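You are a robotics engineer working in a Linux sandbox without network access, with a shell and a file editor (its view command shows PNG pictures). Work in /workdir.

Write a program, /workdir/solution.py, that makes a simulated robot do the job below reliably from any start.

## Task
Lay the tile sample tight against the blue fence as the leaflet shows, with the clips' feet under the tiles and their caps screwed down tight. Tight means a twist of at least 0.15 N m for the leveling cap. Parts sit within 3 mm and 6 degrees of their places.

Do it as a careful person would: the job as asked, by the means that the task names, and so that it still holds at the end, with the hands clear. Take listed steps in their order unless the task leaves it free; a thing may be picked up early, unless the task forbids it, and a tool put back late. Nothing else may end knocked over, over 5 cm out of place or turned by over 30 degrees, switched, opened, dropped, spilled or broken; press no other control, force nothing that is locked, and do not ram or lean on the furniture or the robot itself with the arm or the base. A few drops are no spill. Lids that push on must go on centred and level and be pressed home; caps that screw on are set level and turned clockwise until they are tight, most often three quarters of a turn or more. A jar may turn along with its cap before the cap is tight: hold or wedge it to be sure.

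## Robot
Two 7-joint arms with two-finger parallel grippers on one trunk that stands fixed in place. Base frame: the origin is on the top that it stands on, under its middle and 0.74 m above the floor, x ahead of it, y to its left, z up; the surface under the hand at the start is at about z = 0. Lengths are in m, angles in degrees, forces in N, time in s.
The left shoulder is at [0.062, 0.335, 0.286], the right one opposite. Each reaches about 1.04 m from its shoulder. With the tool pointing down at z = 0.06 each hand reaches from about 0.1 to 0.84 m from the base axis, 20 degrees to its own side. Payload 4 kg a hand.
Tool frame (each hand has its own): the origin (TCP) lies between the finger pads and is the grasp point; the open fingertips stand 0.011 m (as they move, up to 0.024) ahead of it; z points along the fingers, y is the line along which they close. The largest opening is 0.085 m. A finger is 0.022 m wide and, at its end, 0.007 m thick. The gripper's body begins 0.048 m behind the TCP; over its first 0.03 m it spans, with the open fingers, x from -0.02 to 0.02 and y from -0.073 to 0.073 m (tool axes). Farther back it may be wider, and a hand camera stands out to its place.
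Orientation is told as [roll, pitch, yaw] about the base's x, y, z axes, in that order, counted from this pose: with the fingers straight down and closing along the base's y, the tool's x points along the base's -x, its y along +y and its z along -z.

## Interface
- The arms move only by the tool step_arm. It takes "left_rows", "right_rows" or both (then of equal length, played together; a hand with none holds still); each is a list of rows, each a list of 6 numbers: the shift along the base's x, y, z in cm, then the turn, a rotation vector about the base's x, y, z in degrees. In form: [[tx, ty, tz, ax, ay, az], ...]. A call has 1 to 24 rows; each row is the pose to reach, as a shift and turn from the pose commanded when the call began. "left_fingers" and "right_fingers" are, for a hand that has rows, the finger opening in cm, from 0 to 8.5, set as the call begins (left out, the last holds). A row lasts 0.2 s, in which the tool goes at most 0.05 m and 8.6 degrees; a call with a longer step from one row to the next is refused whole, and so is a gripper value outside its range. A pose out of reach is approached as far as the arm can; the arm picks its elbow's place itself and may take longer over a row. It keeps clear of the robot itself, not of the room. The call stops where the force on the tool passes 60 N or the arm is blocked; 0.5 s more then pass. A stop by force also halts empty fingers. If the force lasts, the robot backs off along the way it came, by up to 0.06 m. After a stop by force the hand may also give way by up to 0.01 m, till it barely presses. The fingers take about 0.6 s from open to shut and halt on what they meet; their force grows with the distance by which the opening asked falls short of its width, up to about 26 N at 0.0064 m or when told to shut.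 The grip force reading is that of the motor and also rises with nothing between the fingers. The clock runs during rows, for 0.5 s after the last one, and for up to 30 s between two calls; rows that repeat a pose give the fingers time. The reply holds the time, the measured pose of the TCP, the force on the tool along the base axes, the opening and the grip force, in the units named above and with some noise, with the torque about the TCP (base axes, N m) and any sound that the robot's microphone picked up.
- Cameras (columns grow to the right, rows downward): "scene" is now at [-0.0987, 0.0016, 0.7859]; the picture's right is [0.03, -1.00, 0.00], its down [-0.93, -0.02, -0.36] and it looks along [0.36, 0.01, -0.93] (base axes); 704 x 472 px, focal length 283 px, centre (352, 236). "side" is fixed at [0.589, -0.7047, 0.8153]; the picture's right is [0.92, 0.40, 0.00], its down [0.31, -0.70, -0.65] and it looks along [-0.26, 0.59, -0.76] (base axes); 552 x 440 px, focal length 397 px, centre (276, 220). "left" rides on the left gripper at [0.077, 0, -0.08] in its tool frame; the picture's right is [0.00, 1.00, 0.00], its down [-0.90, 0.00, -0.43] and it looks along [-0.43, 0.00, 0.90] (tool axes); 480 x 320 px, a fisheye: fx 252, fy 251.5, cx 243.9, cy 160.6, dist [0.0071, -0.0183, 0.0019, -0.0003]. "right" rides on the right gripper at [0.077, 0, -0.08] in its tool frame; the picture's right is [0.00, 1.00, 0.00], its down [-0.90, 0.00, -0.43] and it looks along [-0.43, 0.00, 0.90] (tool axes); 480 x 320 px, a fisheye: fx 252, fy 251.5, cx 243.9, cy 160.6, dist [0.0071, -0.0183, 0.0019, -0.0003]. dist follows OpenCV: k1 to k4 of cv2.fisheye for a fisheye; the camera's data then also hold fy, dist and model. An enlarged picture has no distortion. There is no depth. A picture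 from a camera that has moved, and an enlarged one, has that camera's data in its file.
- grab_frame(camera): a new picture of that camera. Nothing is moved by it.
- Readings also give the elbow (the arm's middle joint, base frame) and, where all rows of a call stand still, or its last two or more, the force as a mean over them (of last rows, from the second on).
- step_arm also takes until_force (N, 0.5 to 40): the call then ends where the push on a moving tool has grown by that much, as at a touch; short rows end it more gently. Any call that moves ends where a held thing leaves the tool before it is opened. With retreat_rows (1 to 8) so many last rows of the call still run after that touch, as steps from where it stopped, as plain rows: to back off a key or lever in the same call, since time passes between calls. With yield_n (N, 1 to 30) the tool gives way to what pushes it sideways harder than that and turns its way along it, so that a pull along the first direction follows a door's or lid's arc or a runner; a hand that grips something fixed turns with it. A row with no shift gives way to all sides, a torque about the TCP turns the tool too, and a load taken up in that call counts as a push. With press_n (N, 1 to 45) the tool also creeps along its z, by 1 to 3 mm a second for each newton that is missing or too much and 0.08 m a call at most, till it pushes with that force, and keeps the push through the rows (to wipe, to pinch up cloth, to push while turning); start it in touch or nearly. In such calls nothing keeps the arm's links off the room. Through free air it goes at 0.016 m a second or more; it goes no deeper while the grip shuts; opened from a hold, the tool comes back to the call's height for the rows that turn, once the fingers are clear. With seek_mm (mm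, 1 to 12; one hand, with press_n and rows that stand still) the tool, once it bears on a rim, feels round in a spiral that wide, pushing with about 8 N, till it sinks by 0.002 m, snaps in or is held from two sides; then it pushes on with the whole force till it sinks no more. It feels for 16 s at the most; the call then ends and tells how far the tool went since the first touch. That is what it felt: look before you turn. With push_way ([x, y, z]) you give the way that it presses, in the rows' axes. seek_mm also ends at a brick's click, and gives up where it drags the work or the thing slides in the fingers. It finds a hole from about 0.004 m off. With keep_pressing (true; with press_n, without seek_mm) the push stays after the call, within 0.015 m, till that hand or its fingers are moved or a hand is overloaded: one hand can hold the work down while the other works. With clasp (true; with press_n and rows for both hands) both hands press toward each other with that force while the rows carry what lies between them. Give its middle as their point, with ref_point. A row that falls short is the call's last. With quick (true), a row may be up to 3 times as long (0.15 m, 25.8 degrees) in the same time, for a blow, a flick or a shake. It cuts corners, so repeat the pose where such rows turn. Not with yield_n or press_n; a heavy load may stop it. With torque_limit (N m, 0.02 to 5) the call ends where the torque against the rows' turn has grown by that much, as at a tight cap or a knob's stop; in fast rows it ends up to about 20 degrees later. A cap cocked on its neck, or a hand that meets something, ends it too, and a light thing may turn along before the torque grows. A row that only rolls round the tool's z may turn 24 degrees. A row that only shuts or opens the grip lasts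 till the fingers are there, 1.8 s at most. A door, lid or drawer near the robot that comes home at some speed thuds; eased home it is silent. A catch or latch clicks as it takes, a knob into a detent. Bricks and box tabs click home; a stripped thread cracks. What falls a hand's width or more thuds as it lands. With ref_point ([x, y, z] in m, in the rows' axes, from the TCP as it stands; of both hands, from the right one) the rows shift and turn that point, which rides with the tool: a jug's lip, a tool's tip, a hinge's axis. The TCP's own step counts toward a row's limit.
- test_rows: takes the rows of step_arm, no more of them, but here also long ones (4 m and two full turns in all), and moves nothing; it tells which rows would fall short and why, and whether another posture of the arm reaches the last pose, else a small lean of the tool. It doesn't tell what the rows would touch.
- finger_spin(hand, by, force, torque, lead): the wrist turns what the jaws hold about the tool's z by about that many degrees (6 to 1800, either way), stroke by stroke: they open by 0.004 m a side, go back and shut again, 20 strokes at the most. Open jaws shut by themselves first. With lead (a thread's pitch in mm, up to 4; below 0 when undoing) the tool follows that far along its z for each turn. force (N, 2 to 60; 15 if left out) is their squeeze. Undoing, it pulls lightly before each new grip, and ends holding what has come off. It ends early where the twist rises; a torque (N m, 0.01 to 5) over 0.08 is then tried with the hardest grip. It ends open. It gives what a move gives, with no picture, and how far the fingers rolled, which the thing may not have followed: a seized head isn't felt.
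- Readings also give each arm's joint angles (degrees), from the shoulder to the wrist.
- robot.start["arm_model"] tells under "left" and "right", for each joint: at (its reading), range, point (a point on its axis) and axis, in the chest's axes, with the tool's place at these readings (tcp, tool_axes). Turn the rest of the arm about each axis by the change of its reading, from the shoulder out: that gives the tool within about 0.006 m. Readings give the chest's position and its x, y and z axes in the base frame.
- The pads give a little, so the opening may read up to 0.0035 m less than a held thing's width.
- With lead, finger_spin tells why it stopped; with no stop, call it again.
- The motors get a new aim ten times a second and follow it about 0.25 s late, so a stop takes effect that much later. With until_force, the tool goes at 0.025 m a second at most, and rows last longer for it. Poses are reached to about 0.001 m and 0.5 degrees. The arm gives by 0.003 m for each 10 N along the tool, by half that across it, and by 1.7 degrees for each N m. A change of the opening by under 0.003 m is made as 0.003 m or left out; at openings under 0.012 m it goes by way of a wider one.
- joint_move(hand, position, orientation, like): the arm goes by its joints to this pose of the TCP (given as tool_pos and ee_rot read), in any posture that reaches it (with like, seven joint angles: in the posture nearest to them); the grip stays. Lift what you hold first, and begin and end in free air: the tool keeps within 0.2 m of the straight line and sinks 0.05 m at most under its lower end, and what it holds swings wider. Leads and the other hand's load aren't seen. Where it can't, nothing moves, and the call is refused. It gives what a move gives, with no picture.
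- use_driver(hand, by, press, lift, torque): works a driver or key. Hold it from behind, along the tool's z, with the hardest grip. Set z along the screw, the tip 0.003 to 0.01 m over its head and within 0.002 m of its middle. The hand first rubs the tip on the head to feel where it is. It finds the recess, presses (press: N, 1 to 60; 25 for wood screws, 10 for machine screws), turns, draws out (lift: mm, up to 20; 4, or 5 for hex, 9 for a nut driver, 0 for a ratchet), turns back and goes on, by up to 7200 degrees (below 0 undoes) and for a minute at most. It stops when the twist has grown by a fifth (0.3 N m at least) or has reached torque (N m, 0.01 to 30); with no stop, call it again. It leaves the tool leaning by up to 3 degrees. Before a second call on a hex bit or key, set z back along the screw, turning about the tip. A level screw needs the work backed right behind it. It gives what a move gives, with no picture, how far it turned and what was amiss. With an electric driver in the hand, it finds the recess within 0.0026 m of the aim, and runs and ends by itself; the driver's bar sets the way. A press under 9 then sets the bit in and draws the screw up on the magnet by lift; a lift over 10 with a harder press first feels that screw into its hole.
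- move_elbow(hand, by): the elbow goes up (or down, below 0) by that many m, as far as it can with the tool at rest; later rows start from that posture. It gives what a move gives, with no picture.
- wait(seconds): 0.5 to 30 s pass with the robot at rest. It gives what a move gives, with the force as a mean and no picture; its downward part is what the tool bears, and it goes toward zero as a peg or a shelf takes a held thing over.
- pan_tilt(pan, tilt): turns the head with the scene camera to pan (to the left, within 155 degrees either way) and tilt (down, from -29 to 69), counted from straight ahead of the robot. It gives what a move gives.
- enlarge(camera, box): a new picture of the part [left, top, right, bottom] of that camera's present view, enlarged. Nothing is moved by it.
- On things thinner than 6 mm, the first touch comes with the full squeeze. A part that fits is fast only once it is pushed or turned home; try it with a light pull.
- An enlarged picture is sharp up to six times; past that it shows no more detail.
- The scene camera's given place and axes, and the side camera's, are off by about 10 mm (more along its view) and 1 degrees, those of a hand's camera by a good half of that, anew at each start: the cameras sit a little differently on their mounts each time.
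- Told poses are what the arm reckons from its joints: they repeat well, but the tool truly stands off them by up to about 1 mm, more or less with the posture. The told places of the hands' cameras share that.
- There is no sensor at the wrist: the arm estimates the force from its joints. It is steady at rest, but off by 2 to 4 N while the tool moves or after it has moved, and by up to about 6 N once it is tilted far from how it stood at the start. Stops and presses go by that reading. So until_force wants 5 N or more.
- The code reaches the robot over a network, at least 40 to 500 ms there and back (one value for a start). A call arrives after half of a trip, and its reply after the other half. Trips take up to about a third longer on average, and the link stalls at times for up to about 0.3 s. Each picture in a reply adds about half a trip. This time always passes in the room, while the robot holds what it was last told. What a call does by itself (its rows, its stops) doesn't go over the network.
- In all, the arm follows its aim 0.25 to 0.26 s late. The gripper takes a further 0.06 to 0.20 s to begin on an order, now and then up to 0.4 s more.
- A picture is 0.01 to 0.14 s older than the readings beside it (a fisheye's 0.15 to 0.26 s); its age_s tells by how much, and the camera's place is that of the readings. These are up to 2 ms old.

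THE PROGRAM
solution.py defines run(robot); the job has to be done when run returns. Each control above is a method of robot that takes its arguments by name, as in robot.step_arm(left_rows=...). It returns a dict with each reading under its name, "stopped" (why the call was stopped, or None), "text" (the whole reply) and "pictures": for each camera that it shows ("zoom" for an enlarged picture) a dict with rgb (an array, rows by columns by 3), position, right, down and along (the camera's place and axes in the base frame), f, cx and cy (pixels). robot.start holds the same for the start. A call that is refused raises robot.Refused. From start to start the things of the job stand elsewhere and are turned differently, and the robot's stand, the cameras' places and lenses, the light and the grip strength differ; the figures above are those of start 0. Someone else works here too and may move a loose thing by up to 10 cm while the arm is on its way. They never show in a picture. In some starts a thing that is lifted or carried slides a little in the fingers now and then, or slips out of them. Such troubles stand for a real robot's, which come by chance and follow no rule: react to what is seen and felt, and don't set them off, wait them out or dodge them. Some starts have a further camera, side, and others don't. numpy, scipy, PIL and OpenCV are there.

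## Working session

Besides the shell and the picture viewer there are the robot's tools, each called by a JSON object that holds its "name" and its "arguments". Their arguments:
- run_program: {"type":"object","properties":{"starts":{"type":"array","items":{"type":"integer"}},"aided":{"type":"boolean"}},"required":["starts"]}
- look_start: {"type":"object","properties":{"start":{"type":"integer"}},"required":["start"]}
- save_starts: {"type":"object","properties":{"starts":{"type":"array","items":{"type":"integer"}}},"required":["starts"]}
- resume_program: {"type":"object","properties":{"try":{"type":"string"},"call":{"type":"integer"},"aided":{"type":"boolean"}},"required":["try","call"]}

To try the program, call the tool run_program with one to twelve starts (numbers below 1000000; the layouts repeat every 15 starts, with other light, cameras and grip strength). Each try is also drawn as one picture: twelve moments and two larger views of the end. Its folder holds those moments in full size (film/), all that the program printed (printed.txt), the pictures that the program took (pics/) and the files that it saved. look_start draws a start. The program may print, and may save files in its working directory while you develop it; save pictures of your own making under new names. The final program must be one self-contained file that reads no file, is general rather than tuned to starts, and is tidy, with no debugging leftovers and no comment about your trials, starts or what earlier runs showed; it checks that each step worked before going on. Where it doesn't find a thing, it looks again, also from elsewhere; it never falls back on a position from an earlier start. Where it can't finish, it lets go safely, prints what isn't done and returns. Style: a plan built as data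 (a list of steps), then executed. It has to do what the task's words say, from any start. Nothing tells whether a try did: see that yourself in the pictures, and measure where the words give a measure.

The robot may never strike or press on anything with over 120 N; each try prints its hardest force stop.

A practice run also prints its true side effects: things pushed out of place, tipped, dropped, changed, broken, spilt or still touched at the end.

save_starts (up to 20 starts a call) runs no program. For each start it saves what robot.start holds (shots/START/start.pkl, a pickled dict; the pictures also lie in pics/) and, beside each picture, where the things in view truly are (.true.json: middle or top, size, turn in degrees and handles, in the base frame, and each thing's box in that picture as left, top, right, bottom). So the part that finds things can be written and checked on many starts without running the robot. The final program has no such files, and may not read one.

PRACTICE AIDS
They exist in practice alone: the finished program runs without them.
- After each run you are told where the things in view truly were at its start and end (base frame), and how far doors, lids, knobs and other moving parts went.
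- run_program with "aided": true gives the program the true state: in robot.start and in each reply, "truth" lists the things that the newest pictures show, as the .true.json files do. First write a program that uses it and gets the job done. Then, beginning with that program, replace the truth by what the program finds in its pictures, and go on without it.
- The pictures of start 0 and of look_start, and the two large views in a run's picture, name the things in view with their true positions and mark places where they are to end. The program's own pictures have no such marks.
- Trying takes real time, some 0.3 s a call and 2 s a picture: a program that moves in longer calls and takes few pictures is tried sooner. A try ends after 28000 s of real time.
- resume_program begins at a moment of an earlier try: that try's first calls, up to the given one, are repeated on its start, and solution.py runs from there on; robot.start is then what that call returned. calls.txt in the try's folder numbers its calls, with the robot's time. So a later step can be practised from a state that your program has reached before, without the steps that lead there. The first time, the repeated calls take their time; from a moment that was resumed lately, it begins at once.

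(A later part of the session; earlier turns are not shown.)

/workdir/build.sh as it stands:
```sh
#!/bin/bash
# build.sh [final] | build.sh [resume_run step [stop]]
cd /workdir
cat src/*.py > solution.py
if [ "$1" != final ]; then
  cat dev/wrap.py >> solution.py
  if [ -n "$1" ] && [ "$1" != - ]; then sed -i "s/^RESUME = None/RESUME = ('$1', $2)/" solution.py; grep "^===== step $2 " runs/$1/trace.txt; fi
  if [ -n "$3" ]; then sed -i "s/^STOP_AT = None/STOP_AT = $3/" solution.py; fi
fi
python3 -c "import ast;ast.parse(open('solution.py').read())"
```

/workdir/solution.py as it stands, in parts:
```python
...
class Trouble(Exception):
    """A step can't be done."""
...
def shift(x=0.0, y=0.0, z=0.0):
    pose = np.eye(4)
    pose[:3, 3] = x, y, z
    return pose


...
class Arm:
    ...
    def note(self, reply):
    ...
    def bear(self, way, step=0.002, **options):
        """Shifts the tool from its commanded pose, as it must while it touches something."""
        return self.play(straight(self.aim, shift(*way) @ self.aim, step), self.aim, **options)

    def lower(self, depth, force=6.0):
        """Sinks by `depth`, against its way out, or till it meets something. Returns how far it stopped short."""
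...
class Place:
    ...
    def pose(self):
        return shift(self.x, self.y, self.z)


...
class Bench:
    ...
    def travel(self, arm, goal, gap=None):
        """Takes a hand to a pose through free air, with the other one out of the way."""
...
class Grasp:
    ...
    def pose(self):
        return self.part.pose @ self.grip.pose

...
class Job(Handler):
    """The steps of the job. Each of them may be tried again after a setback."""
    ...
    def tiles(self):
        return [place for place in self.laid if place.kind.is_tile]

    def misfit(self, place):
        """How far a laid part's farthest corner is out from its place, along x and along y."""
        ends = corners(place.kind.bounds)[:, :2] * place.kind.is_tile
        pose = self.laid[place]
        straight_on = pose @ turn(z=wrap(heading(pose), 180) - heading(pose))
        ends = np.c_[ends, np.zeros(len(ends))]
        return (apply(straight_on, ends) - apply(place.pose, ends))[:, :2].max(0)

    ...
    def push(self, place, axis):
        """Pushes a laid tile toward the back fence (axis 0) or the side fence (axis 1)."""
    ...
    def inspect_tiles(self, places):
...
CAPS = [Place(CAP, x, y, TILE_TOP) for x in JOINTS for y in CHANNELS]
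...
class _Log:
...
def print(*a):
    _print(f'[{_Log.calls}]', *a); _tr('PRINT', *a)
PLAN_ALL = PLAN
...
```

```bash
cd /workdir && cat > dev/exp2.py <<'E'

def _report(job, tag):
    job.inspect_tiles(job.tiles())
    T=[t for t in _Log.truth if 'clip' in t['name']]; C=[t for t in _Log.truth if 'cap' in t['name']]
    print(tag, 'misfit', [np.round(job.misfit(p)*1000,1).tolist() for p in job.tiles()], 'clips', [t['yaw'] for t in T], 'caps',[t['yaw'] for t in C])
def _shove(self, arm, pose, gap, way, distance):
    self.travel(arm, shift(z=0.012) @ pose, gap)
    arm.lower(arm.pose[2, 3] - pose[2, 3])
    arm.bear(way * (distance - way @ (arm.pose - pose)[:3, 3]), 0.002)
    print('   F', arm.robot.wait(seconds=0.5)[arm.side+'_force'])
    arm.bear(way * -0.012, 0.005)
def _exp(self, place):
    global OVERSHOOT
    for a in self.arms: a.note(self.robot.start); a.aim=a.pose; a.parked=a.side=='right'
    for p in CAPS: self.laid[p]=p.pose
    Job.shove=_shove
    _report(self,'start')
    for o in (0.003,0.005,0.007):
        OVERSHOOT=(o,.003)
        for t in self.tiles()[3:]: self.push(t,0)
        _report(self,o)
    raise Trouble('end')
PLAN_ALL[14].action=_exp
E
./build.sh 022_start0 14 && cat dev/exp2.py >> solution.py; tail -3 runs/023_start0/calls.txt; grep -n "^86[5-8] " runs/023_start0/trace.txt | cut -c1-100
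```

```text
===== step 14 screw a cap tight call 481 t 833 real 434
866 1339.9 s test_rows
867 1341.0 s step_arm
868 1341.1 s grab_frame
466:865 grab_frame _exp>seat>inspect_tiles>picture {'camera': 'left'}
472:867 1341s L _exp>_report>inspect_tiles>view_point>travel>follow 2 {'left_fingers': 7.0} [0.2805,
473:868 grab_frame _exp>_report>inspect_tiles>picture {'camera': 'left'}
```

{"name": "resume_program", "arguments": {"try": "023_start0", "call": 867, "aided": true}}

```text
start 0: the program ran to its end; ended at 1404 s after 48 calls; force stops 0; side effects: none; picture: runs/024_start0/film.png
truly, at the start (base frame, m): short green floor tile middle [0.076, 0.124, 0.005], turned -131.0 degrees; short green floor tile middle [0.235, 0.364, 0.005], turned -106.0 degrees; short green floor tile middle [0.362, 0.198, 0.005], turned -61.0 degrees; short green floor tile middle [0.378, 0.373, 0.005], turned -70.0 degrees; long cream floor tile middle [0.493, 0.304, 0.005], turned -97.0 degrees; leveling clip middle [0.07, -0.129, 0.023], turned 156.0 degrees; leveling clip middle [0.216, -0.241, 0.023], turned -148.0 degrees; leveling clip middle [0.333, -0.413, 0.023], turned -95.0 degrees; leveling clip middle [0.337, -0.501, 0.023], turned -113.0 degrees; leveling cap middle [0.331, -0.273, 0.014], turned -64.0 degrees; leveling cap middle [0.25, -0.322, 0.014], turned 96.0 degrees; leveling cap middle [0.358, -0.362, 0.014], turned -165.0 degrees; leveling cap middle [0.433, -0.493, 0.014], turned 101.0 degrees; tile leaflet middle [0.561, -0.084, 0.133], turned -86.0 degrees
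truly, at the end (base frame, m): short green floor tile middle [0.258, 0.013, 0.02], turned -90.0 degrees; short green floor tile middle [0.258, -0.112, 0.02], turned 90.0 degrees; short green floor tile middle [0.363, -0.112, 0.02], turned -90.0 degrees; short green floor tile middle [0.363, 0.013, 0.02], turned 90.0 degrees; long cream floor tile middle [0.311, -0.05, 0.02], turned 90.0 degrees; leveling clip middle [0.337, 0.012, 0.036], turned -92.0 degrees; leveling clip middle [0.284, 0.012, 0.036], turned -92.0 degrees; leveling clip middle [0.284, -0.113, 0.035], turned -90.0 degrees; leveling clip middle [0.337, -0.113, 0.035], turned -90.0 degrees; leveling cap middle [0.284, 0.012, 0.039], turned 132.0 degrees; leveling cap middle [0.284, -0.113, 0.04], turned -42.0 degrees; leveling cap middle [0.337, -0.113, 0.04], turned -129.0 degrees; leveling cap middle [0.337, 0.012, 0.039], turned -64.0 degrees; tile leaflet middle [0.561, -0.084, 0.133], turned -86.0 degrees
[484] start misfit [[0.1, -0.0], [-0.0, -0.6], [0.6, -0.5], [2.2, -0.3], [1.1, -0.7]] clips [-92.0, -93.0, -90.0, -90.0] caps [131.0, -42.0, -129.0, -64.0]
[489]    F [-9.9, 0.0, -0.3]
[495]    F [-7.9, -1.9, 0.0]
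[499] 0.003 misfit [[-0.1, 0.2], [-0.1, -0.3], [0.3, -0.2], [1.9, 0.2], [0.9, -0.4]] clips [-92.0, -93.0, -90.0, -90.0] caps [131.0, -42.0, -129.0, -64.0]
[504]    F [-14.9, 0.6, -0.6]
[510]    F [-11.7, -1.5, 2.8]
[514] 0.005 misfit [[0.0, 0.1], [0.0, -0.4], [0.4, -0.3], [1.9, -0.1], [1.2, -0.4]] clips [-92.0, -92.0, -90.0, -90.0] caps [132.0, -42.0, -129.0, -64.0]
[519]    F [-17.3, 0.1, 1.2]
[525]    F [-13.8, -1.1, 0.2]
[529] 0.007 misfit [[-0.0, 0.1], [-0.4, -0.5], [0.2, -0.3], [1.2, 0.1], [0.8, -0.3]] clips [-92.0, -92.0, -90.0, -90.0] caps [132.0, -42.0, -129.0, -64.0]
[529] Could not screw a cap tight: end.
[529] Not done: screw a cap tight; screw a cap tight; screw a cap tight; screw a cap tight; check the sample and clear the hands.
calls 529 sim 1403.5 real 85
```

```bash
cd /workdir && ls && cat build.sh && wc -l src/*.py
```

```text
build.sh
dev
pics
runs
shots
solution.py
src
start0
v
#!/bin/bash
# build.sh [final] | build.sh [resume_run step [stop]]
cd /workdir
cat src/*.py > solution.py
if [ "$1" != final ]; then
  cat dev/wrap.py >> solution.py
  if [ -n "$1" ] && [ "$1" != - ]; then sed -i "s/^RESUME = None/RESUME = ('$1', $2)/" solution.py; grep "^===== step $2 " runs/$1/trace.txt; fi
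  if [ -n "$3" ]; then sed -i "s/^STOP_AT = None/STOP_AT = $3/" solution.py; fi
fi
python3 -c "import ast;ast.parse(open('solution.py').read())"
  228 src/10_geometry.py
  446 src/20_vision.py
  257 src/30_room.py
  167 src/40_arm.py
  217 src/50_bench.py
  315 src/60_handling.py
  268 src/70_job.py
   23 src/80_run.py
 1921 total
```

```bash
cd /workdir && cat src/10_geometry.py src/20_vision.py
```

```text
"""Lays the tile sample of the leaflet against the blue fence and screws the leveling caps tight.

Lengths are in metres, angles in degrees, and poses are 4 x 4 matrices in the robot's base frame.
The board's own frame has its origin on the table under the fence's inner corner, x pointing out
from the back fence and y along it. A part's frame has its origin in the middle of its underside.
"""
import contextlib
import functools
import itertools
from dataclasses import dataclass, replace

import cv2
import numpy as np
from scipy.optimize import least_squares
from scipy.spatial import cKDTree
from scipy.spatial.transform import Rotation


class Trouble(Exception):
    """A step can't be done."""


# ---------------------------------------------------------------------------------------- poses

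def shift(x=0.0, y=0.0, z=0.0):
    pose = np.eye(4)
    pose[:3, 3] = x, y, z
    return pose


def turn(x=0.0, y=0.0, z=0.0):
    """The turn by a rotation vector."""
    pose = np.eye(4)
    pose[:3, :3] = Rotation.from_rotvec([x, y, z], degrees=True).as_matrix()
    return pose


def turn_vector(pose):
    return Rotation.from_matrix(pose[:3, :3]).as_rotvec(degrees=True)


def flat(x, y, z=0.0, yaw=0.0):
    return shift(x, y, z) @ turn(z=yaw)


def placed(pose, position):
    """The same orientation at another position."""
    pose = pose.copy()
    pose[:3, 3] = position
    return pose


def apply(pose, points):
    return np.asarray(points, float) @ pose[:3, :3].T + pose[:3, 3]


def heading(pose):
    return np.degrees(np.arctan2(pose[1, 0], pose[0, 0]))


def lean(pose):
    """How far the pose's z axis is from the plumb line."""
    return np.degrees(np.arccos(min(1.0, abs(pose[2, 2]))))


def tipping(pose):
    """The level rotation vector that tips the plumb line onto the pose's z axis."""
    axis = np.cross([0, 0, 1], pose[:3, 2])
    return axis / max(np.linalg.norm(axis), 1e-9) * lean(pose)


def wrap(angle, period=360.0):
    return (angle + period / 2) % period - period / 2


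def apart(a, b):
    """Distance of two poses seen from above."""
    return np.linalg.norm(a[:2, 3] - b[:2, 3])


inv = np.linalg.inv
UP = np.array([0.0, 0.0, 1.0])
DOWN = np.diag([-1.0, 1.0, -1.0, 1.0])      # the tool pointing down, closing along y


# --------------------------------------------------------------------------------------- shapes

def box(xs, ys, zs):
    return np.array(list(itertools.product(xs, ys, zs)), float)


def lathe(*rings, sides=24):
    """The corners of a round body, from (radius, height) pairs."""
    a = np.arange(sides) * 2 * np.pi / sides
    return np.vstack([np.c_[r * np.cos(a), r * np.sin(a), np.full(sides, z)] for r, z in rings])


def spread(low, high, step):
    return np.linspace(low, high, int(np.ceil((high - low) / step - 1e-6)) + 1)


def filled(xs, ys, zs, step):
    """Points that fill a box."""
    return box(*(spread(low, high, step) for low, high in (xs, ys, zs)))


def post(radius, low, high, step):
    """Points on an upright cylinder."""
    sides = max(8, int(2 * np.pi * radius / step))
    return lathe(*((radius, z) for z in spread(low, high, step)), sides=sides)


@dataclass(eq=False)
class Kind:
    """What the parts of one kind have in common."""
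    name: str
    colour: str
    size: tuple             # extent along its x, y and z
    pieces: list            # convex bodies whose outline shows in its colour
    cloud: np.ndarray       # points on it, to keep the hand clear of it
    width: float            # what the fingers read when they hold it
    opening: float          # how far the fingers open to take it
    grip_height: float      # where the middle of the pads should lie
    collar: float           # the fingertips stay above this height
    period: float           # the turn about z after which it looks the same
    veiled: tuple = ()      # (low corner, high corner) of a region that other things hide

    @property
    def is_tile(self):
        return self.name.endswith("tile")

    @property
    def middle(self):
        return np.array([0.0, 0.0, self.size[2] / 2])

    @property
    def bounds(self):
        x, y, z = self.size
        return np.array([[-x / 2, -y / 2, 0.0], [x / 2, y / 2, z]])


def tile_kind(colour, length, glazed):
    xs, ys = (-0.025, 0.025), (-length / 2, length / 2)
    glaze = box((-0.0249, 0.0249), (-glazed / 2, glazed / 2), [0.010])
    return Kind(colour + " tile", colour, (0.05, length, 0.010), [glaze],
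                filled(xs, ys, (0.002, 0.010), 0.009), 0.0496, 0.068, 0.005, 0.0015, 180)


GREEN = tile_kind("green", 0.125, 0.122)        # spacer lugs stand out at its ends
CREAM = tile_kind("cream", 0.250, 0.2496)
CLIP = Kind("clip", "yellow", (0.036, 0.022, 0.046),
            [box((-0.018, 0.018), (-0.0111, 0.0111), (0.0, 0.0023)),
             box((-0.001, 0.001), (-0.009, 0.009), (0.002, 0.014)),
             lathe((0.005, 0.014), (0.005, 0.043), (0.0035, 0.046))],
            np.vstack([filled((-0.018, 0.018), (-0.011, 0.011), (0.002, 0.002), 0.008),
                       post(0.005, 0.008, 0.046, 0.007)]),
            0.0097, 0.034, 0.036, 0.016, 180)
CAP = Kind("cap", "red", (0.036, 0.036, 0.028),
           [lathe((0.018, 0.0), (0.018, 0.0035), (0.013, 0.008)),
            lathe((0.0127, 0.007), (0.0127, 0.027), (0.0118, 0.028))],
           np.vstack([post(0.018, 0.004, 0.004, 0.007), post(0.0135, 0.007, 0.028, 0.007)]),
           0.0263, 0.048, 0.022, 0.0105, 15)
KINDS = (GREEN, CREAM, CLIP, CAP)

# What shows of a clip between two tiles, and of one with a tile on one side only.
STEM = replace(CLIP, pieces=CLIP.pieces[2:], veiled=((-1, -1, -1), (1, 1, 0.016)))
HALF_CLIP = replace(CLIP, pieces=[box((0.0, 0.018), (-0.0111, 0.0111), (0.0, 0.0023)), CLIP.pieces[2]],
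                    veiled=((-1, -1, -1), (0.009, 1, 0.016)))


@dataclass(eq=False)
class Part:
    kind: Kind
    pose: np.ndarray

    @property
    def middle(self):
        return apply(self.pose, self.kind.middle)

    @property
    def cloud(self):
        return apply(self.pose, self.kind.cloud)


# The board, in its own frame.
BED_TOP, RIB_TOP, FENCE_TOP, TILE_TOP = 0.012, 0.0155, 0.0223, 0.0255
BED = ((-0.020, 0.200), (-0.020, 0.275))
FENCES = [((-0.020, 0.0), (-0.020, 0.275)), ((0.0, 0.200), (-0.020, 0.0))]
SCREWS = np.array([[-0.010, 0.245, FENCE_TOP], [-0.010, 0.025, FENCE_TOP],
                   [0.0375, -0.010, FENCE_TOP], [0.1775, -0.010, FENCE_TOP]])
BOARD_MIDDLE = np.array([0.090, 0.1275, RIB_TOP])

# The leaflet, in a frame under the middle of its lower edge, with x pointing out from its face.
LEAFLET_WIDTH, LEAFLET_HEIGHT, LEAFLET_LEAN, LEAFLET_DEPTH = 0.42, 0.265, 0.137, 0.193
LEAFLET_HULL = np.vstack([box((0.0, -LEAFLET_DEPTH), (-0.21, 0.21), [0.0]),
                          box([-LEAFLET_LEAN], (-0.21, 0.21), [LEAFLET_HEIGHT])])


def fingertip(gap):
    """How far the fingertips stand ahead of the tool's origin at this opening."""
    return np.interp(gap, [0.0, 0.012, 0.030, 0.050, 0.070, 0.085],
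                     [0.0240, 0.0242, 0.0236, 0.0208, 0.0162, 0.0110])


def hand_boxes(gap):
    """The hand in its tool frame, as (low corner, high corner) pairs.

    The fingers and the palm, which the hand's camera sees, come first."""
    h, t = gap / 2, fingertip(gap)
    finger = [((-0.011, h, t - 0.038), (0.011, h + 0.007, t)),
              ((-0.008, h, t - 0.033), (0.008, h + 0.014, t - 0.007)),
              ((-0.014, h, t - 0.045), (0.014, h + 0.024, t - 0.032)),
              ((-0.019, h, t - 0.058), (0.019, h + 0.032, t - 0.044)),
              ((-0.019, min(h, 0.02), -0.100), (0.019, 0.066 + 0.2 * h, t - 0.060))]
    mirrored = [((low[0], -high[1], low[2]), (high[0], -low[1], high[2])) for low, high in finger]
    body = [((-0.020, -0.040, -0.080), (0.020, 0.040, -0.049)),
            ((-0.038, -0.040, -0.130), (0.038, 0.040, -0.070)),
            ((-0.055, -0.020, -0.122), (0.097, 0.020, -0.080)),
            ((-0.045, -0.047, -0.172), (0.080, 0.047, -0.128))]
    return np.array(finger + mirrored + body)


BOXES_IN_SIGHT = 11


def corners(bounds):
    return box(*np.transpose(bounds))


# --------------------------------------------------------------------------------------- vision

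USUAL_TABLE_COLOUR = np.array([119.0, 105.0, 83.0])


def ramp(value, low, high):
    return np.clip((value - low) / (high - low), 0, 1).astype(np.float32)


def nudge(change, about):
    """The small motion [x, y, z, rotation vector] about a point."""
    return shift(*(about + change[:3])) @ turn(*change[3:]) @ shift(*-np.asarray(about))


class View:
    """A picture and the camera that took it. The camera sits on a carrier, a hand or the head."""

    def __init__(self, picture, carrier, told=None):
        self.rgb = picture["rgb"].astype(np.float32)
        self.carrier = carrier
        self.told = self.told_pose(picture) if told is None else told
        self.focal = np.array([picture["f"], picture.get("fy", picture["f"])], float)
        self.centre = np.array([picture["cx"], picture["cy"]], float) - 0.5
        self.dist = picture.get("dist")
        self.clear = np.ones(self.rgb.shape[:2], np.float32)
        self.set_table_colour(USUAL_TABLE_COLOUR)
        self.correct(np.eye(4))

    @staticmethod
    def told_pose(picture):
        pose = shift(*picture["position"])
        u, _, v = np.linalg.svd(np.array([picture["right"], picture["down"], picture["along"]]).T)
        pose[:3, :3] = u @ v
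        return pose

    def set_table_colour(self, colour):
        self.table_colour, self.maps = colour, {}
        return colour

    def correct(self, mount):
        """Allows for the camera's error of mounting, a small motion in the carrier's frame."""
        self.pose = self.carrier @ mount @ inv(self.carrier) @ self.told
        self.origin = self.pose[:3, 3]
        return self

    def bend(self, angle):
        return 1 + sum(k * angle ** (2 * i + 2) for i, k in enumerate(self.dist))

    def project(self, points):
        local = (np.asarray(points, float) - self.origin) @ self.pose[:3, :3]
        if self.dist is None:
            return local[..., :2] / np.maximum(local[..., 2:], 1e-3) * self.focal + self.centre
        radius = np.maximum(np.linalg.norm(local[..., :2], axis=-1, keepdims=True), 1e-9)
        angle = np.minimum(np.arctan2(radius, local[..., 2:]), 1.5)
        return local[..., :2] * angle * self.bend(angle) / radius * self.focal + self.centre

    def on_plane(self, pixels, z):
        """Where the rays through these pixels meet the height z."""
        m = (np.asarray(pixels, float) - self.centre) / self.focal
        depth = np.ones(m.shape[:-1] + (1,))
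        if self.dist is not None:
            angle = radius = np.maximum(np.linalg.norm(m, axis=-1, keepdims=True), 1e-9)
            for _ in range(6):
                angle = radius / self.bend(angle)
            m, depth = m * np.sin(angle) / radius, np.cos(angle)
        rays = np.concatenate([m, depth], -1) @ self.pose[:3, :3].T
        return self.origin + rays * (z - self.origin[2]) / np.minimum(rays[..., 2:], -1e-3)

    def frame(self, point, half):
        """A box inside the picture that reaches `half` pixels round a point, if it can."""
        size = np.array(self.rgb.shape[1::-1])
        half = np.minimum(half, size / 2)
        middle = np.clip(self.project(point), half, size - half)
        return np.r_[middle - half, middle + half].round().astype(int).tolist()

    def read(self, image, pixels):
        """The image's values at these pixels; zero outside the picture."""
        shape = pixels.shape[:-1]
        grid = np.clip(pixels, -9, 9000).astype(np.float32).reshape(-1, shape[-1], 2)
        if len(grid) > 30000:
            grid = grid.reshape(shape[0], -1, 2)
        values = cv2.remap(image, grid[..., 0], grid[..., 1], cv2.INTER_LINEAR)
        return values.reshape(shape + image.shape[2:])

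    def silhouette(self, bodies, grow=0):
        """The mask of the pixels that these convex bodies cover."""
        mask = np.zeros(self.clear.shape, np.uint8)
        for body in bodies:
            a, b = np.triu_indices(len(body))
            mix = np.linspace(0, 1, 7)[:, None, None]
            points = (mix * body[a] + (1 - mix) * body[b]).reshape(-1, 3)
            points = points[(points - self.origin) @ self.pose[:3, 2] > 0.01]
            if len(points) > 2:
                pixels = np.clip(self.project(points), -5000, 5000).round().astype(np.int32)
                cv2.fillConvexPoly(mask, cv2.convexHull(pixels), 1)
        return cv2.dilate(mask, np.ones((2 * grow + 1,) * 2, np.uint8))

    def hide(self, bodies, grow=2):
        """Leaves out of all measurements what lies behind these bodies."""
        self.clear = self.clear * (1 - self.silhouette(bodies, grow))
        return self

    def likeness(self, colour):
        """How much each pixel has this colour, from 0 to 1, judged against the table's colour."""
        if not self.maps:
            smooth = cv2.GaussianBlur(self.rgb, (0, 0), 0.7)
            r, g, b = np.moveaxis(smooth / self.table_colour + 0.04, -1, 0)
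            total = r + g + b
            warm, cool = np.log(r / g), np.log(b / g)
            lit = ramp(total, 0.55, 0.8)
            self.maps = {
                "red": ramp((r - np.maximum(g, b)) / total, 0.05, 0.14),
                "yellow": ramp((np.minimum(r, g) - b) / total, 0.04, 0.13),
                "green": ramp(-warm, 0.12, 0.20) * ramp(-cool, -0.36, -0.28) * lit,
                "blue": ramp(cool - warm, 0.55, 0.80) * ramp(cool, 0.33, 0.45),
                "cream": (ramp(total, 3.3, 3.9) * ramp(cool, 0.04, 0.10) * ramp(-cool, -0.34, -0.27)
                          * ramp(warm, -0.22, -0.15)),
                "table": ramp(-abs(warm), -0.09, -0.05) * ramp(-abs(cool), -0.13, -0.08) * lit}
        return self.maps[colour]


class TopView:
    """A square of a level plane, drawn as seen from straight above."""

    def __init__(self, view, middle, half, z, cell=0.004):
        self.view, self.cell = view, cell
        self.corner = np.asarray(middle[:2]) - half
        steps = np.arange(int(2 * half / cell)) * cell
        x, y = np.meshgrid(self.corner[0] + steps, self.corner[1] + steps)
        self.pixels = view.project(np.dstack([x, y, np.full_like(x, z)]))
        self.clear = view.read(view.clear, self.pixels)

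    def draw(self, colour):
        return self.view.read(self.view.likeness(colour), self.pixels) * self.clear

    def point(self, cell):
        return self.corner + np.asarray(cell) * self.cell

    def stencil(self, rectangles, yaw, half, grow=0.0):
        """The (x range, y range) rectangles, turned about the middle of a square image."""
        n = int(half / self.cell)
        image = np.zeros((2 * n + 1,) * 2, np.uint8)
        for xs, ys in rectangles:
            points = box((xs[0] - grow, xs[1] + grow), (ys[0] - grow, ys[1] + grow), [0])
            cells = apply(turn(z=yaw), points[[0, 1, 3, 2]])[:, :2] / self.cell + n
            cv2.fillConvexPoly(image, (cells * 16).round().astype(np.int32), 1, shift=4)
< truncated lines 376-378 >
...match(self, colour, rectangles, yaws, least):
        """Yields, the best first, the (x, y, yaw) where the rectangles have that colour and
        their surroundings don't."""
        image = self.draw(colour)
        half = max(np.hypot(x, y) for xs, ys in rectangles for x in xs for y in ys) + 0.03

        def mean(kernel):
            kernel = kernel / kernel.sum()
            seen = cv2.filter2D(self.clear, -1, kernel, borderType=cv2.BORDER_CONSTANT)
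            total = cv2.filter2D(image, -1, kernel, borderType=cv2.BORDER_CONSTANT)
            return total / np.maximum(seen, 0.6)

        best, best_yaw = np.zeros_like(image), np.zeros_like(image)
        for yaw in yaws if image.sum() > 50 else []:
            inner, near, far = (self.stencil(rectangles, yaw, half, g) for g in (-0.003, 0.002, 0.014))
            score = mean(inner) - mean(far - near)
            best_yaw[score > best] = yaw
            best = np.maximum(best, score)
        while best.max() > least:
            row, column = np.unravel_index(best.argmax(), best.shape)
            yaw = best_yaw[row, column]
            yield (*self.point([column, row]), yaw)
            taken = self.stencil(rectangles, yaw, half, 0.02)
            rows, columns = np.nonzero(taken)
            best[np.clip(rows + row - len(taken) // 2, 0, len(best) - 1),
                 np.clip(columns + column - len(taken) // 2, 0, len(best) - 1)] = 0


def outline(view, pieces, pose, spacing):
    """Points on the outline of convex pieces, in their own frame, and its normals in the picture."""
    toward = apply(pose, np.vstack(pieces).mean(0)) - view.origin
    aim = Rotation.align_vectors([[0, 0, 1]], [toward])[0].as_matrix()

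    def flatten(points):
        local = (apply(pose, points) - view.origin) @ aim.T
        return (local[:, :2] / np.maximum(local[:, 2:], 1e-3)).astype(np.float32)

    rims = [p[cv2.convexHull(flatten(p) * 1000, returnPoints=False)[:, 0]] for p in pieces]
    points, ahead = [], []
    for rim in rims:
        ends = np.roll(rim, -1, 0)
        lengths = np.linalg.norm(ends - rim, axis=1)
        marks = np.arange(spacing / 2, lengths.sum(), spacing)
        edge = np.searchsorted(np.cumsum(lengths), marks)
        way = (ends - rim)[edge] / lengths[edge, None]
        samples = ends[edge] - way * (np.cumsum(lengths)[edge] - marks)[:, None]
        free = np.ones(len(samples), bool)
        for other in (r for r in rims if r is not rim):
            a = flatten(other)
            side, offset = np.roll(a, -1, 0) - a, flatten(samples)[:, None] - a
            free &= (side[:, 0] * offset[..., 1] - side[:, 1] * offset[..., 0]).min(1) < 0
        points.append(samples[free])
        ahead.append(samples[free] + way[free] * 1e-4)
    points, ahead = np.vstack(points), np.vstack(ahead)
    tangents = view.project(apply(pose, ahead)) - view.project(apply(pose, points))
    tangents /= np.maximum(np.linalg.norm(tangents, axis=1, keepdims=True), 1e-9)
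    return points, tangents[:, ::-1] * [1, -1]


def find_edges(view, kind, pixels, normals, reach):
    """Looks for the part's edge along each normal, up to `reach` pixels either way.

    Returns the offsets, which points have an edge, and which could be seen at all."""
    steps = np.arange(-reach - 1.5, reach + 1.6, 0.5)
    lines = pixels[:, None] + steps[None, :, None] * normals[:, None]
    clear = view.read(view.clear, lines) > 0.99
    if kind.is_tile:
        # The glaze is even, so its edge is the first marked change on the way out.
        profile = np.log(view.read(view.rgb, lines) + 25)
        profile = cv2.GaussianBlur(profile, (7, 1), 1.2)
        change = profile[:, 4:] - profile[:, :-4]
        grey = change.mean(-1, keepdims=True)
        slope = np.linalg.norm(2.5 * (change - grey) + 0.6 * grey, axis=-1) * clear[:, 4:]
        strong = slope >= np.maximum(0.07, 0.35 * slope.max(1, keepdims=True))
    else:
        profile = cv2.GaussianBlur(view.read(view.likeness(kind.colour), lines), (5, 1), 0.8)
        slope = (profile[:, :-4] - profile[:, 4:]) * clear[:, 4:]
        rank = slope * np.exp(-0.5 * (steps[2:-2] / (reach + 1)) ** 2)
        strong = (slope > 0.25) & (rank >= 0.85 * rank.max(1, keepdims=True))
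    peak = strong[:, 1:-1] & (slope[:, 1:-1] >= slope[:, :-2]) & (slope[:, 1:-1] > slope[:, 2:])
    at, row = peak.argmax(1) + 1, np.arange(len(pixels))
    before, top, after = (slope[row, at + d] for d in (-1, 0, 1))
    offsets = steps[at + 2] + 0.25 * (before - after) / np.minimum(before - 2 * top + after, -1e-6)
    seen = clear[:, len(steps) // 2 - 3:len(steps) // 2 + 4].all(1)
    return offsets, peak.any(1) & clear[row, at] & clear[row, np.minimum(at + 6, len(steps) - 1)], seen


ON_A_LEVEL = np.diag([0.01, 0.01, 0.0, 0.0, 0.0, 15.0])[[0, 1, 5]]


@dataclass
class Fit:
    pose: np.ndarray
    agreement: float = 0.0      # share of the outline in sight that lies on an edge
    in_sight: float = 0.0       # share of the outline that is in sight

    @property
    def good(self):
        return self.agreement > 0.6 and self.in_sight > 0.4


def fit(views, kind, pose, freedoms=ON_A_LEVEL, doubt=0.008):
    """Moves a part's model till its outline lies on the edges in the pictures.

    Each row of `freedoms` is a motion that the part may have made, at its usual size, about its
    middle and in the base's axes. `doubt` is how far off the outline may be at first."""
    middle = apply(pose, kind.middle)
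    amounts = np.zeros(len(freedoms))
    spacing = 0.005 if kind.is_tile else 0.0015

    def moved(values):
        return nudge(values @ freedoms, middle) @ pose

    result = Fit(pose)
    for reach in np.geomspace(doubt, min(doubt, 0.0012), 6):
        now = moved(amounts)
        rates, misses, close, seen = [], [], [], []
        for view in views:
            size = np.linalg.norm(middle - view.origin) / view.focal[0]     # of a pixel at the part
            points, normals = outline(view, kind.pieces, now, spacing)
            if kind.veiled:
                shown = ((points < kind.veiled[0]) | (points > kind.veiled[1])).any(1)
                points, normals = points[shown], normals[shown]
            pixels = view.project(apply(now, points))
            offsets, found, visible = find_edges(view, kind, pixels, normals, max(2, round(reach / size)))
            unit = max(1.0, 0.00025 / size)
            rate = [((view.project(apply(moved(amounts + 0.01 * e), points)) - pixels) * normals).sum(1)
                    for e in np.eye(len(amounts))]
            rates.append(np.transpose(rate)[found] * 100 / unit)
            misses.append(offsets[found] / unit)
            close.append((found & (abs(offsets) < max(1.3, 0.0008 / size)))[visible])
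            seen.append(visible)
        rates, misses = np.vstack(rates), np.concatenate(misses)
        if len(misses) < 8:
            return Fit(now)
        step = np.zeros(len(amounts))
        for _ in range(8):
            left = misses - rates @ step
            weights = 0.3 / (1 + (left / max(0.5, np.median(abs(left)))) ** 2)
            step = np.linalg.solve((rates.T * weights) @ rates + np.eye(len(step)),
                                   (rates.T * weights) @ misses - amounts)
        amounts = amounts + step
        close = np.concatenate(close)
        result = Fit(moved(amounts), close.sum() / max(1, len(close)), np.concatenate(seen).mean())
    return result


def colour_share(view, kind, pose):
    """The share of the part's silhouette that shows its colour."""
    mask = view.silhouette([apply(pose, p[::max(1, len(p) // 24)]) for p in kind.pieces]) * view.clear
    return (view.likeness(kind.colour) * mask).sum() / max(1.0, mask.sum())


def find_board(view):
    """The board's rough pose from its L of blue fences, or None."""
    top = TopView(view, (0.3, 0.0), 0.75, FENCE_TOP, cell=0.005)
    about_middle = [tuple(np.subtract(r, m) for r, m in zip(fence, BOARD_MIDDLE)) for fence in FENCES]
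    for x, y, yaw in top.match("blue", about_middle, np.arange(0, 360, 3), 0.6):
        return flat(x, y, 0, yaw) @ shift(*-BOARD_MIDDLE[:2])
    return None


def find_screws(view, board):
    """The fence's white screws in a picture, as (index, pixel) pairs."""
    blue = (view.likeness("blue") > 0.5).astype(np.uint8)
    contours, nesting = cv2.findContours(blue, cv2.RETR_CCOMP, cv2.CHAIN_APPROX_NONE)
    spots = []
    for contour, links in zip(contours, nesting[0] if contours else []):
        if links[3] < 0 or len(contour) < 8:
            continue
        across = np.ptp(view.on_plane(contour[:, 0], FENCE_TOP), axis=0)[:2]
        mask = cv2.drawContours(np.zeros_like(blue), [contour], -1, 1, -1)
        red = view.rgb[..., 0]
        low = np.median(red[cv2.dilate(mask, np.ones((5, 5), np.uint8)) > mask])
        high = red[mask > 0].max()
        if across.min() > 0.004 and across.max() < 0.018 and high > low + 35:
            moments = cv2.moments(mask * np.clip((red - low) / (high - low) - 0.2, 0, 0.6))
            spots.append([moments["m10"] / moments["m00"], moments["m01"] / moments["m00"]])
    if not spots:
        return []
    errors = view.on_plane(spots, FENCE_TOP)[:, None, :2] - apply(board, SCREWS)[:, :2]
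    near = errors[np.linalg.norm(errors, axis=-1) < (0.05 if len(spots) > 1 else 0.012)]
    groups = [np.argwhere(np.linalg.norm(errors - e, axis=-1) < 0.016) for e in near]
    best = max(groups, key=len, default=[])
    return [(screw, np.array(spots[spot])) for spot, screw in best] if len(best) >= min(2, len(spots)) else []


def solve_mount(sightings, board, pivot, board_is_known=False):
    """A camera's error of mounting and the board's pose, from (view, screws) pairs.

    Returns them and the typical miss, in metres on the board."""
    usual = np.array([0.007] * 3 + [0.8] * 3 + [0.03, 0.03, 3.0]) * np.r_[[1] * 6, [not board_is_known] * 3]

    def unpack(x):
        x = x * usual
        return nudge(x[:6], pivot), board @ flat(x[6], x[7], 0, x[8])

    def misses(x):
        mount, pose = unpack(x)
        screws = apply(pose, SCREWS)
        return np.concatenate([(view.correct(mount).on_plane(pixel, FENCE_TOP) - screws[i])[:2]
                               for view, found in sightings for i, pixel in found])

    x = least_squares(lambda x: np.r_[misses(x) / 0.0004, x / 2], np.zeros(9), loss="soft_l1").x
    return (*unpack(x), np.median(abs(misses(x))))


def table_colour(views, board):
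    """The table's colour as one camera shows it, from a band around the board."""
    band = filled((-0.02, 0.28), (-0.10, 0.36), (0, 0), 0.01)
    band = apply(board, band[(band[:, 0] > 0.24) | (abs(band[:, 1] - BOARD_MIDDLE[1]) > 0.19)])
    colours = np.vstack([v.read(v.rgb * v.clear[..., None], v.project(band)) for v in views])
    colours = colours[(colours[:, 0] > colours[:, 1]) & (colours[:, 1] > 1.08 * colours[:, 2])]
    return np.median(colours, axis=0) if len(colours) > 30 else views[0].table_colour


def find_table(view, board):
    """The corners of the part of the table that the picture shows."""
    middle = apply(board, BOARD_MIDDLE)
    top = TopView(view, middle, 0.9, 0.0, cell=0.008)
    mask = cv2.morphologyEx((top.draw("table") > 0.5).astype(np.uint8), cv2.MORPH_OPEN, np.ones((6, 6)))
    _, labels, stats, _ = cv2.connectedComponentsWithStats(mask)
    large = 1 + np.flatnonzero(stats[1:, cv2.CC_STAT_AREA] > 0.25 * stats[1:, cv2.CC_STAT_AREA].max(initial=0))
    points = np.vstack([top.point(np.argwhere(np.isin(labels, large))[:, ::-1]), middle[:2]])
    return cv2.convexHull(points.astype(np.float32))[:, 0]


def find_leaflet(view, board):
    """The leaflet's pose: where the table shows just outside its outline and not inside it."""
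    def border(margin):
        up = np.linspace(0.05, 0.5, 10)
        sides = [np.c_[-LEAFLET_LEAN * up, np.full(10, s * (LEAFLET_WIDTH / 2 + margin)), LEAFLET_HEIGHT * up]
                 for s in (-1, 1)]
        return np.vstack(sides + [box([margin], np.linspace(-0.2, 0.2, 20), [0.0])])

    places = apply(board, filled((-0.25, -0.02), (-0.15, 0.40), (0, 0), 0.006))
    best = (-np.inf, None)
    for yaw in heading(board) + np.arange(-45, 46, 1.5):
        outer, inner = (view.read(view.likeness("table"),
                                  view.project(places[:, None] + apply(turn(z=yaw), border(m)))).mean(1)
                        for m in (0.007, -0.007))
        score = outer - inner
        if score.max() > best[0]:
            best = (score.max(), flat(*places[score.argmax()], yaw))
    return best[1]


def guess_tiles(view, kind, middle, half):
    top = TopView(view, middle, half, kind.size[2])
    rectangle = tuple((-s / 2, s / 2) for s in kind.size[:2])
    found = top.match(kind.colour, [rectangle], np.arange(0, 180, 5), 0.5)
    return [[flat(x, y, 0, yaw)] for x, y, yaw in itertools.islice(found, 6)]


def guess_small_parts(view, kind):
    mask = (view.likeness(kind.colour) * view.clear > 0.5).astype(np.uint8)
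    mask = cv2.morphologyEx(mask, cv2.MORPH_CLOSE, np.ones((3, 3), np.uint8))
    _, _, stats, middles = cv2.connectedComponentsWithStats(mask)
    guesses = []
    for area, pixel in zip(stats[1:, cv2.CC_STAT_AREA], middles[1:]):
        point = view.on_plane(pixel, 0.011)
        area = area * (np.linalg.norm(point - view.origin) / view.focal[0]) ** 2
        if 0.0003 < area < 0.003:
            guesses.append([flat(*point[:2], 0, yaw) for yaw in np.arange(0, kind.period, 30)])
    return guesses



def stands_on_table(view, part):
    """Whether the table shows around the part."""
    body = [apply(part.pose, corners(part.kind.bounds))]
    pixels = view.focal[0] / np.linalg.norm(part.middle - view.origin)      # to a metre
    ring = (view.silhouette(body, round(0.016 * pixels)) - view.silhouette(body, 1)) * view.clear
    return (view.likeness("table") * ring).sum() > 0.25 * ring.sum()


def is_gone(view, part):
    """Whether the bare table shows where the part was."""
    pixels = view.project(part.cloud)
    return (view.read(view.likeness("table") * view.clear, pixels) > 0.5).mean() > 0.7


def find_parts(view, middle, half, known):
    """The parts that stand on the table within `half` of a point."""
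    parts = []
    for kind in KINDS:
        guesses = guess_tiles(view, kind, middle, half + 0.1) if kind.is_tile else guess_small_parts(view, kind)
        guesses += [[part.pose] for part in known if part.kind is kind]
        for poses in guesses:
            if (np.linalg.norm(poses[0][:2, 3] - middle[:2]) > half
                    or any(p.kind is kind and apart(p.pose, poses[0]) < 0.02 for p in parts)):
                continue
            best = max((fit([view], kind, pose) for pose in poses), key=lambda f: f.agreement)
            part = Part(kind, best.pose)
            if best.good and colour_share(view, kind, best.pose) > 0.45 and stands_on_table(view, part):
                parts.append(part)
    return parts
```

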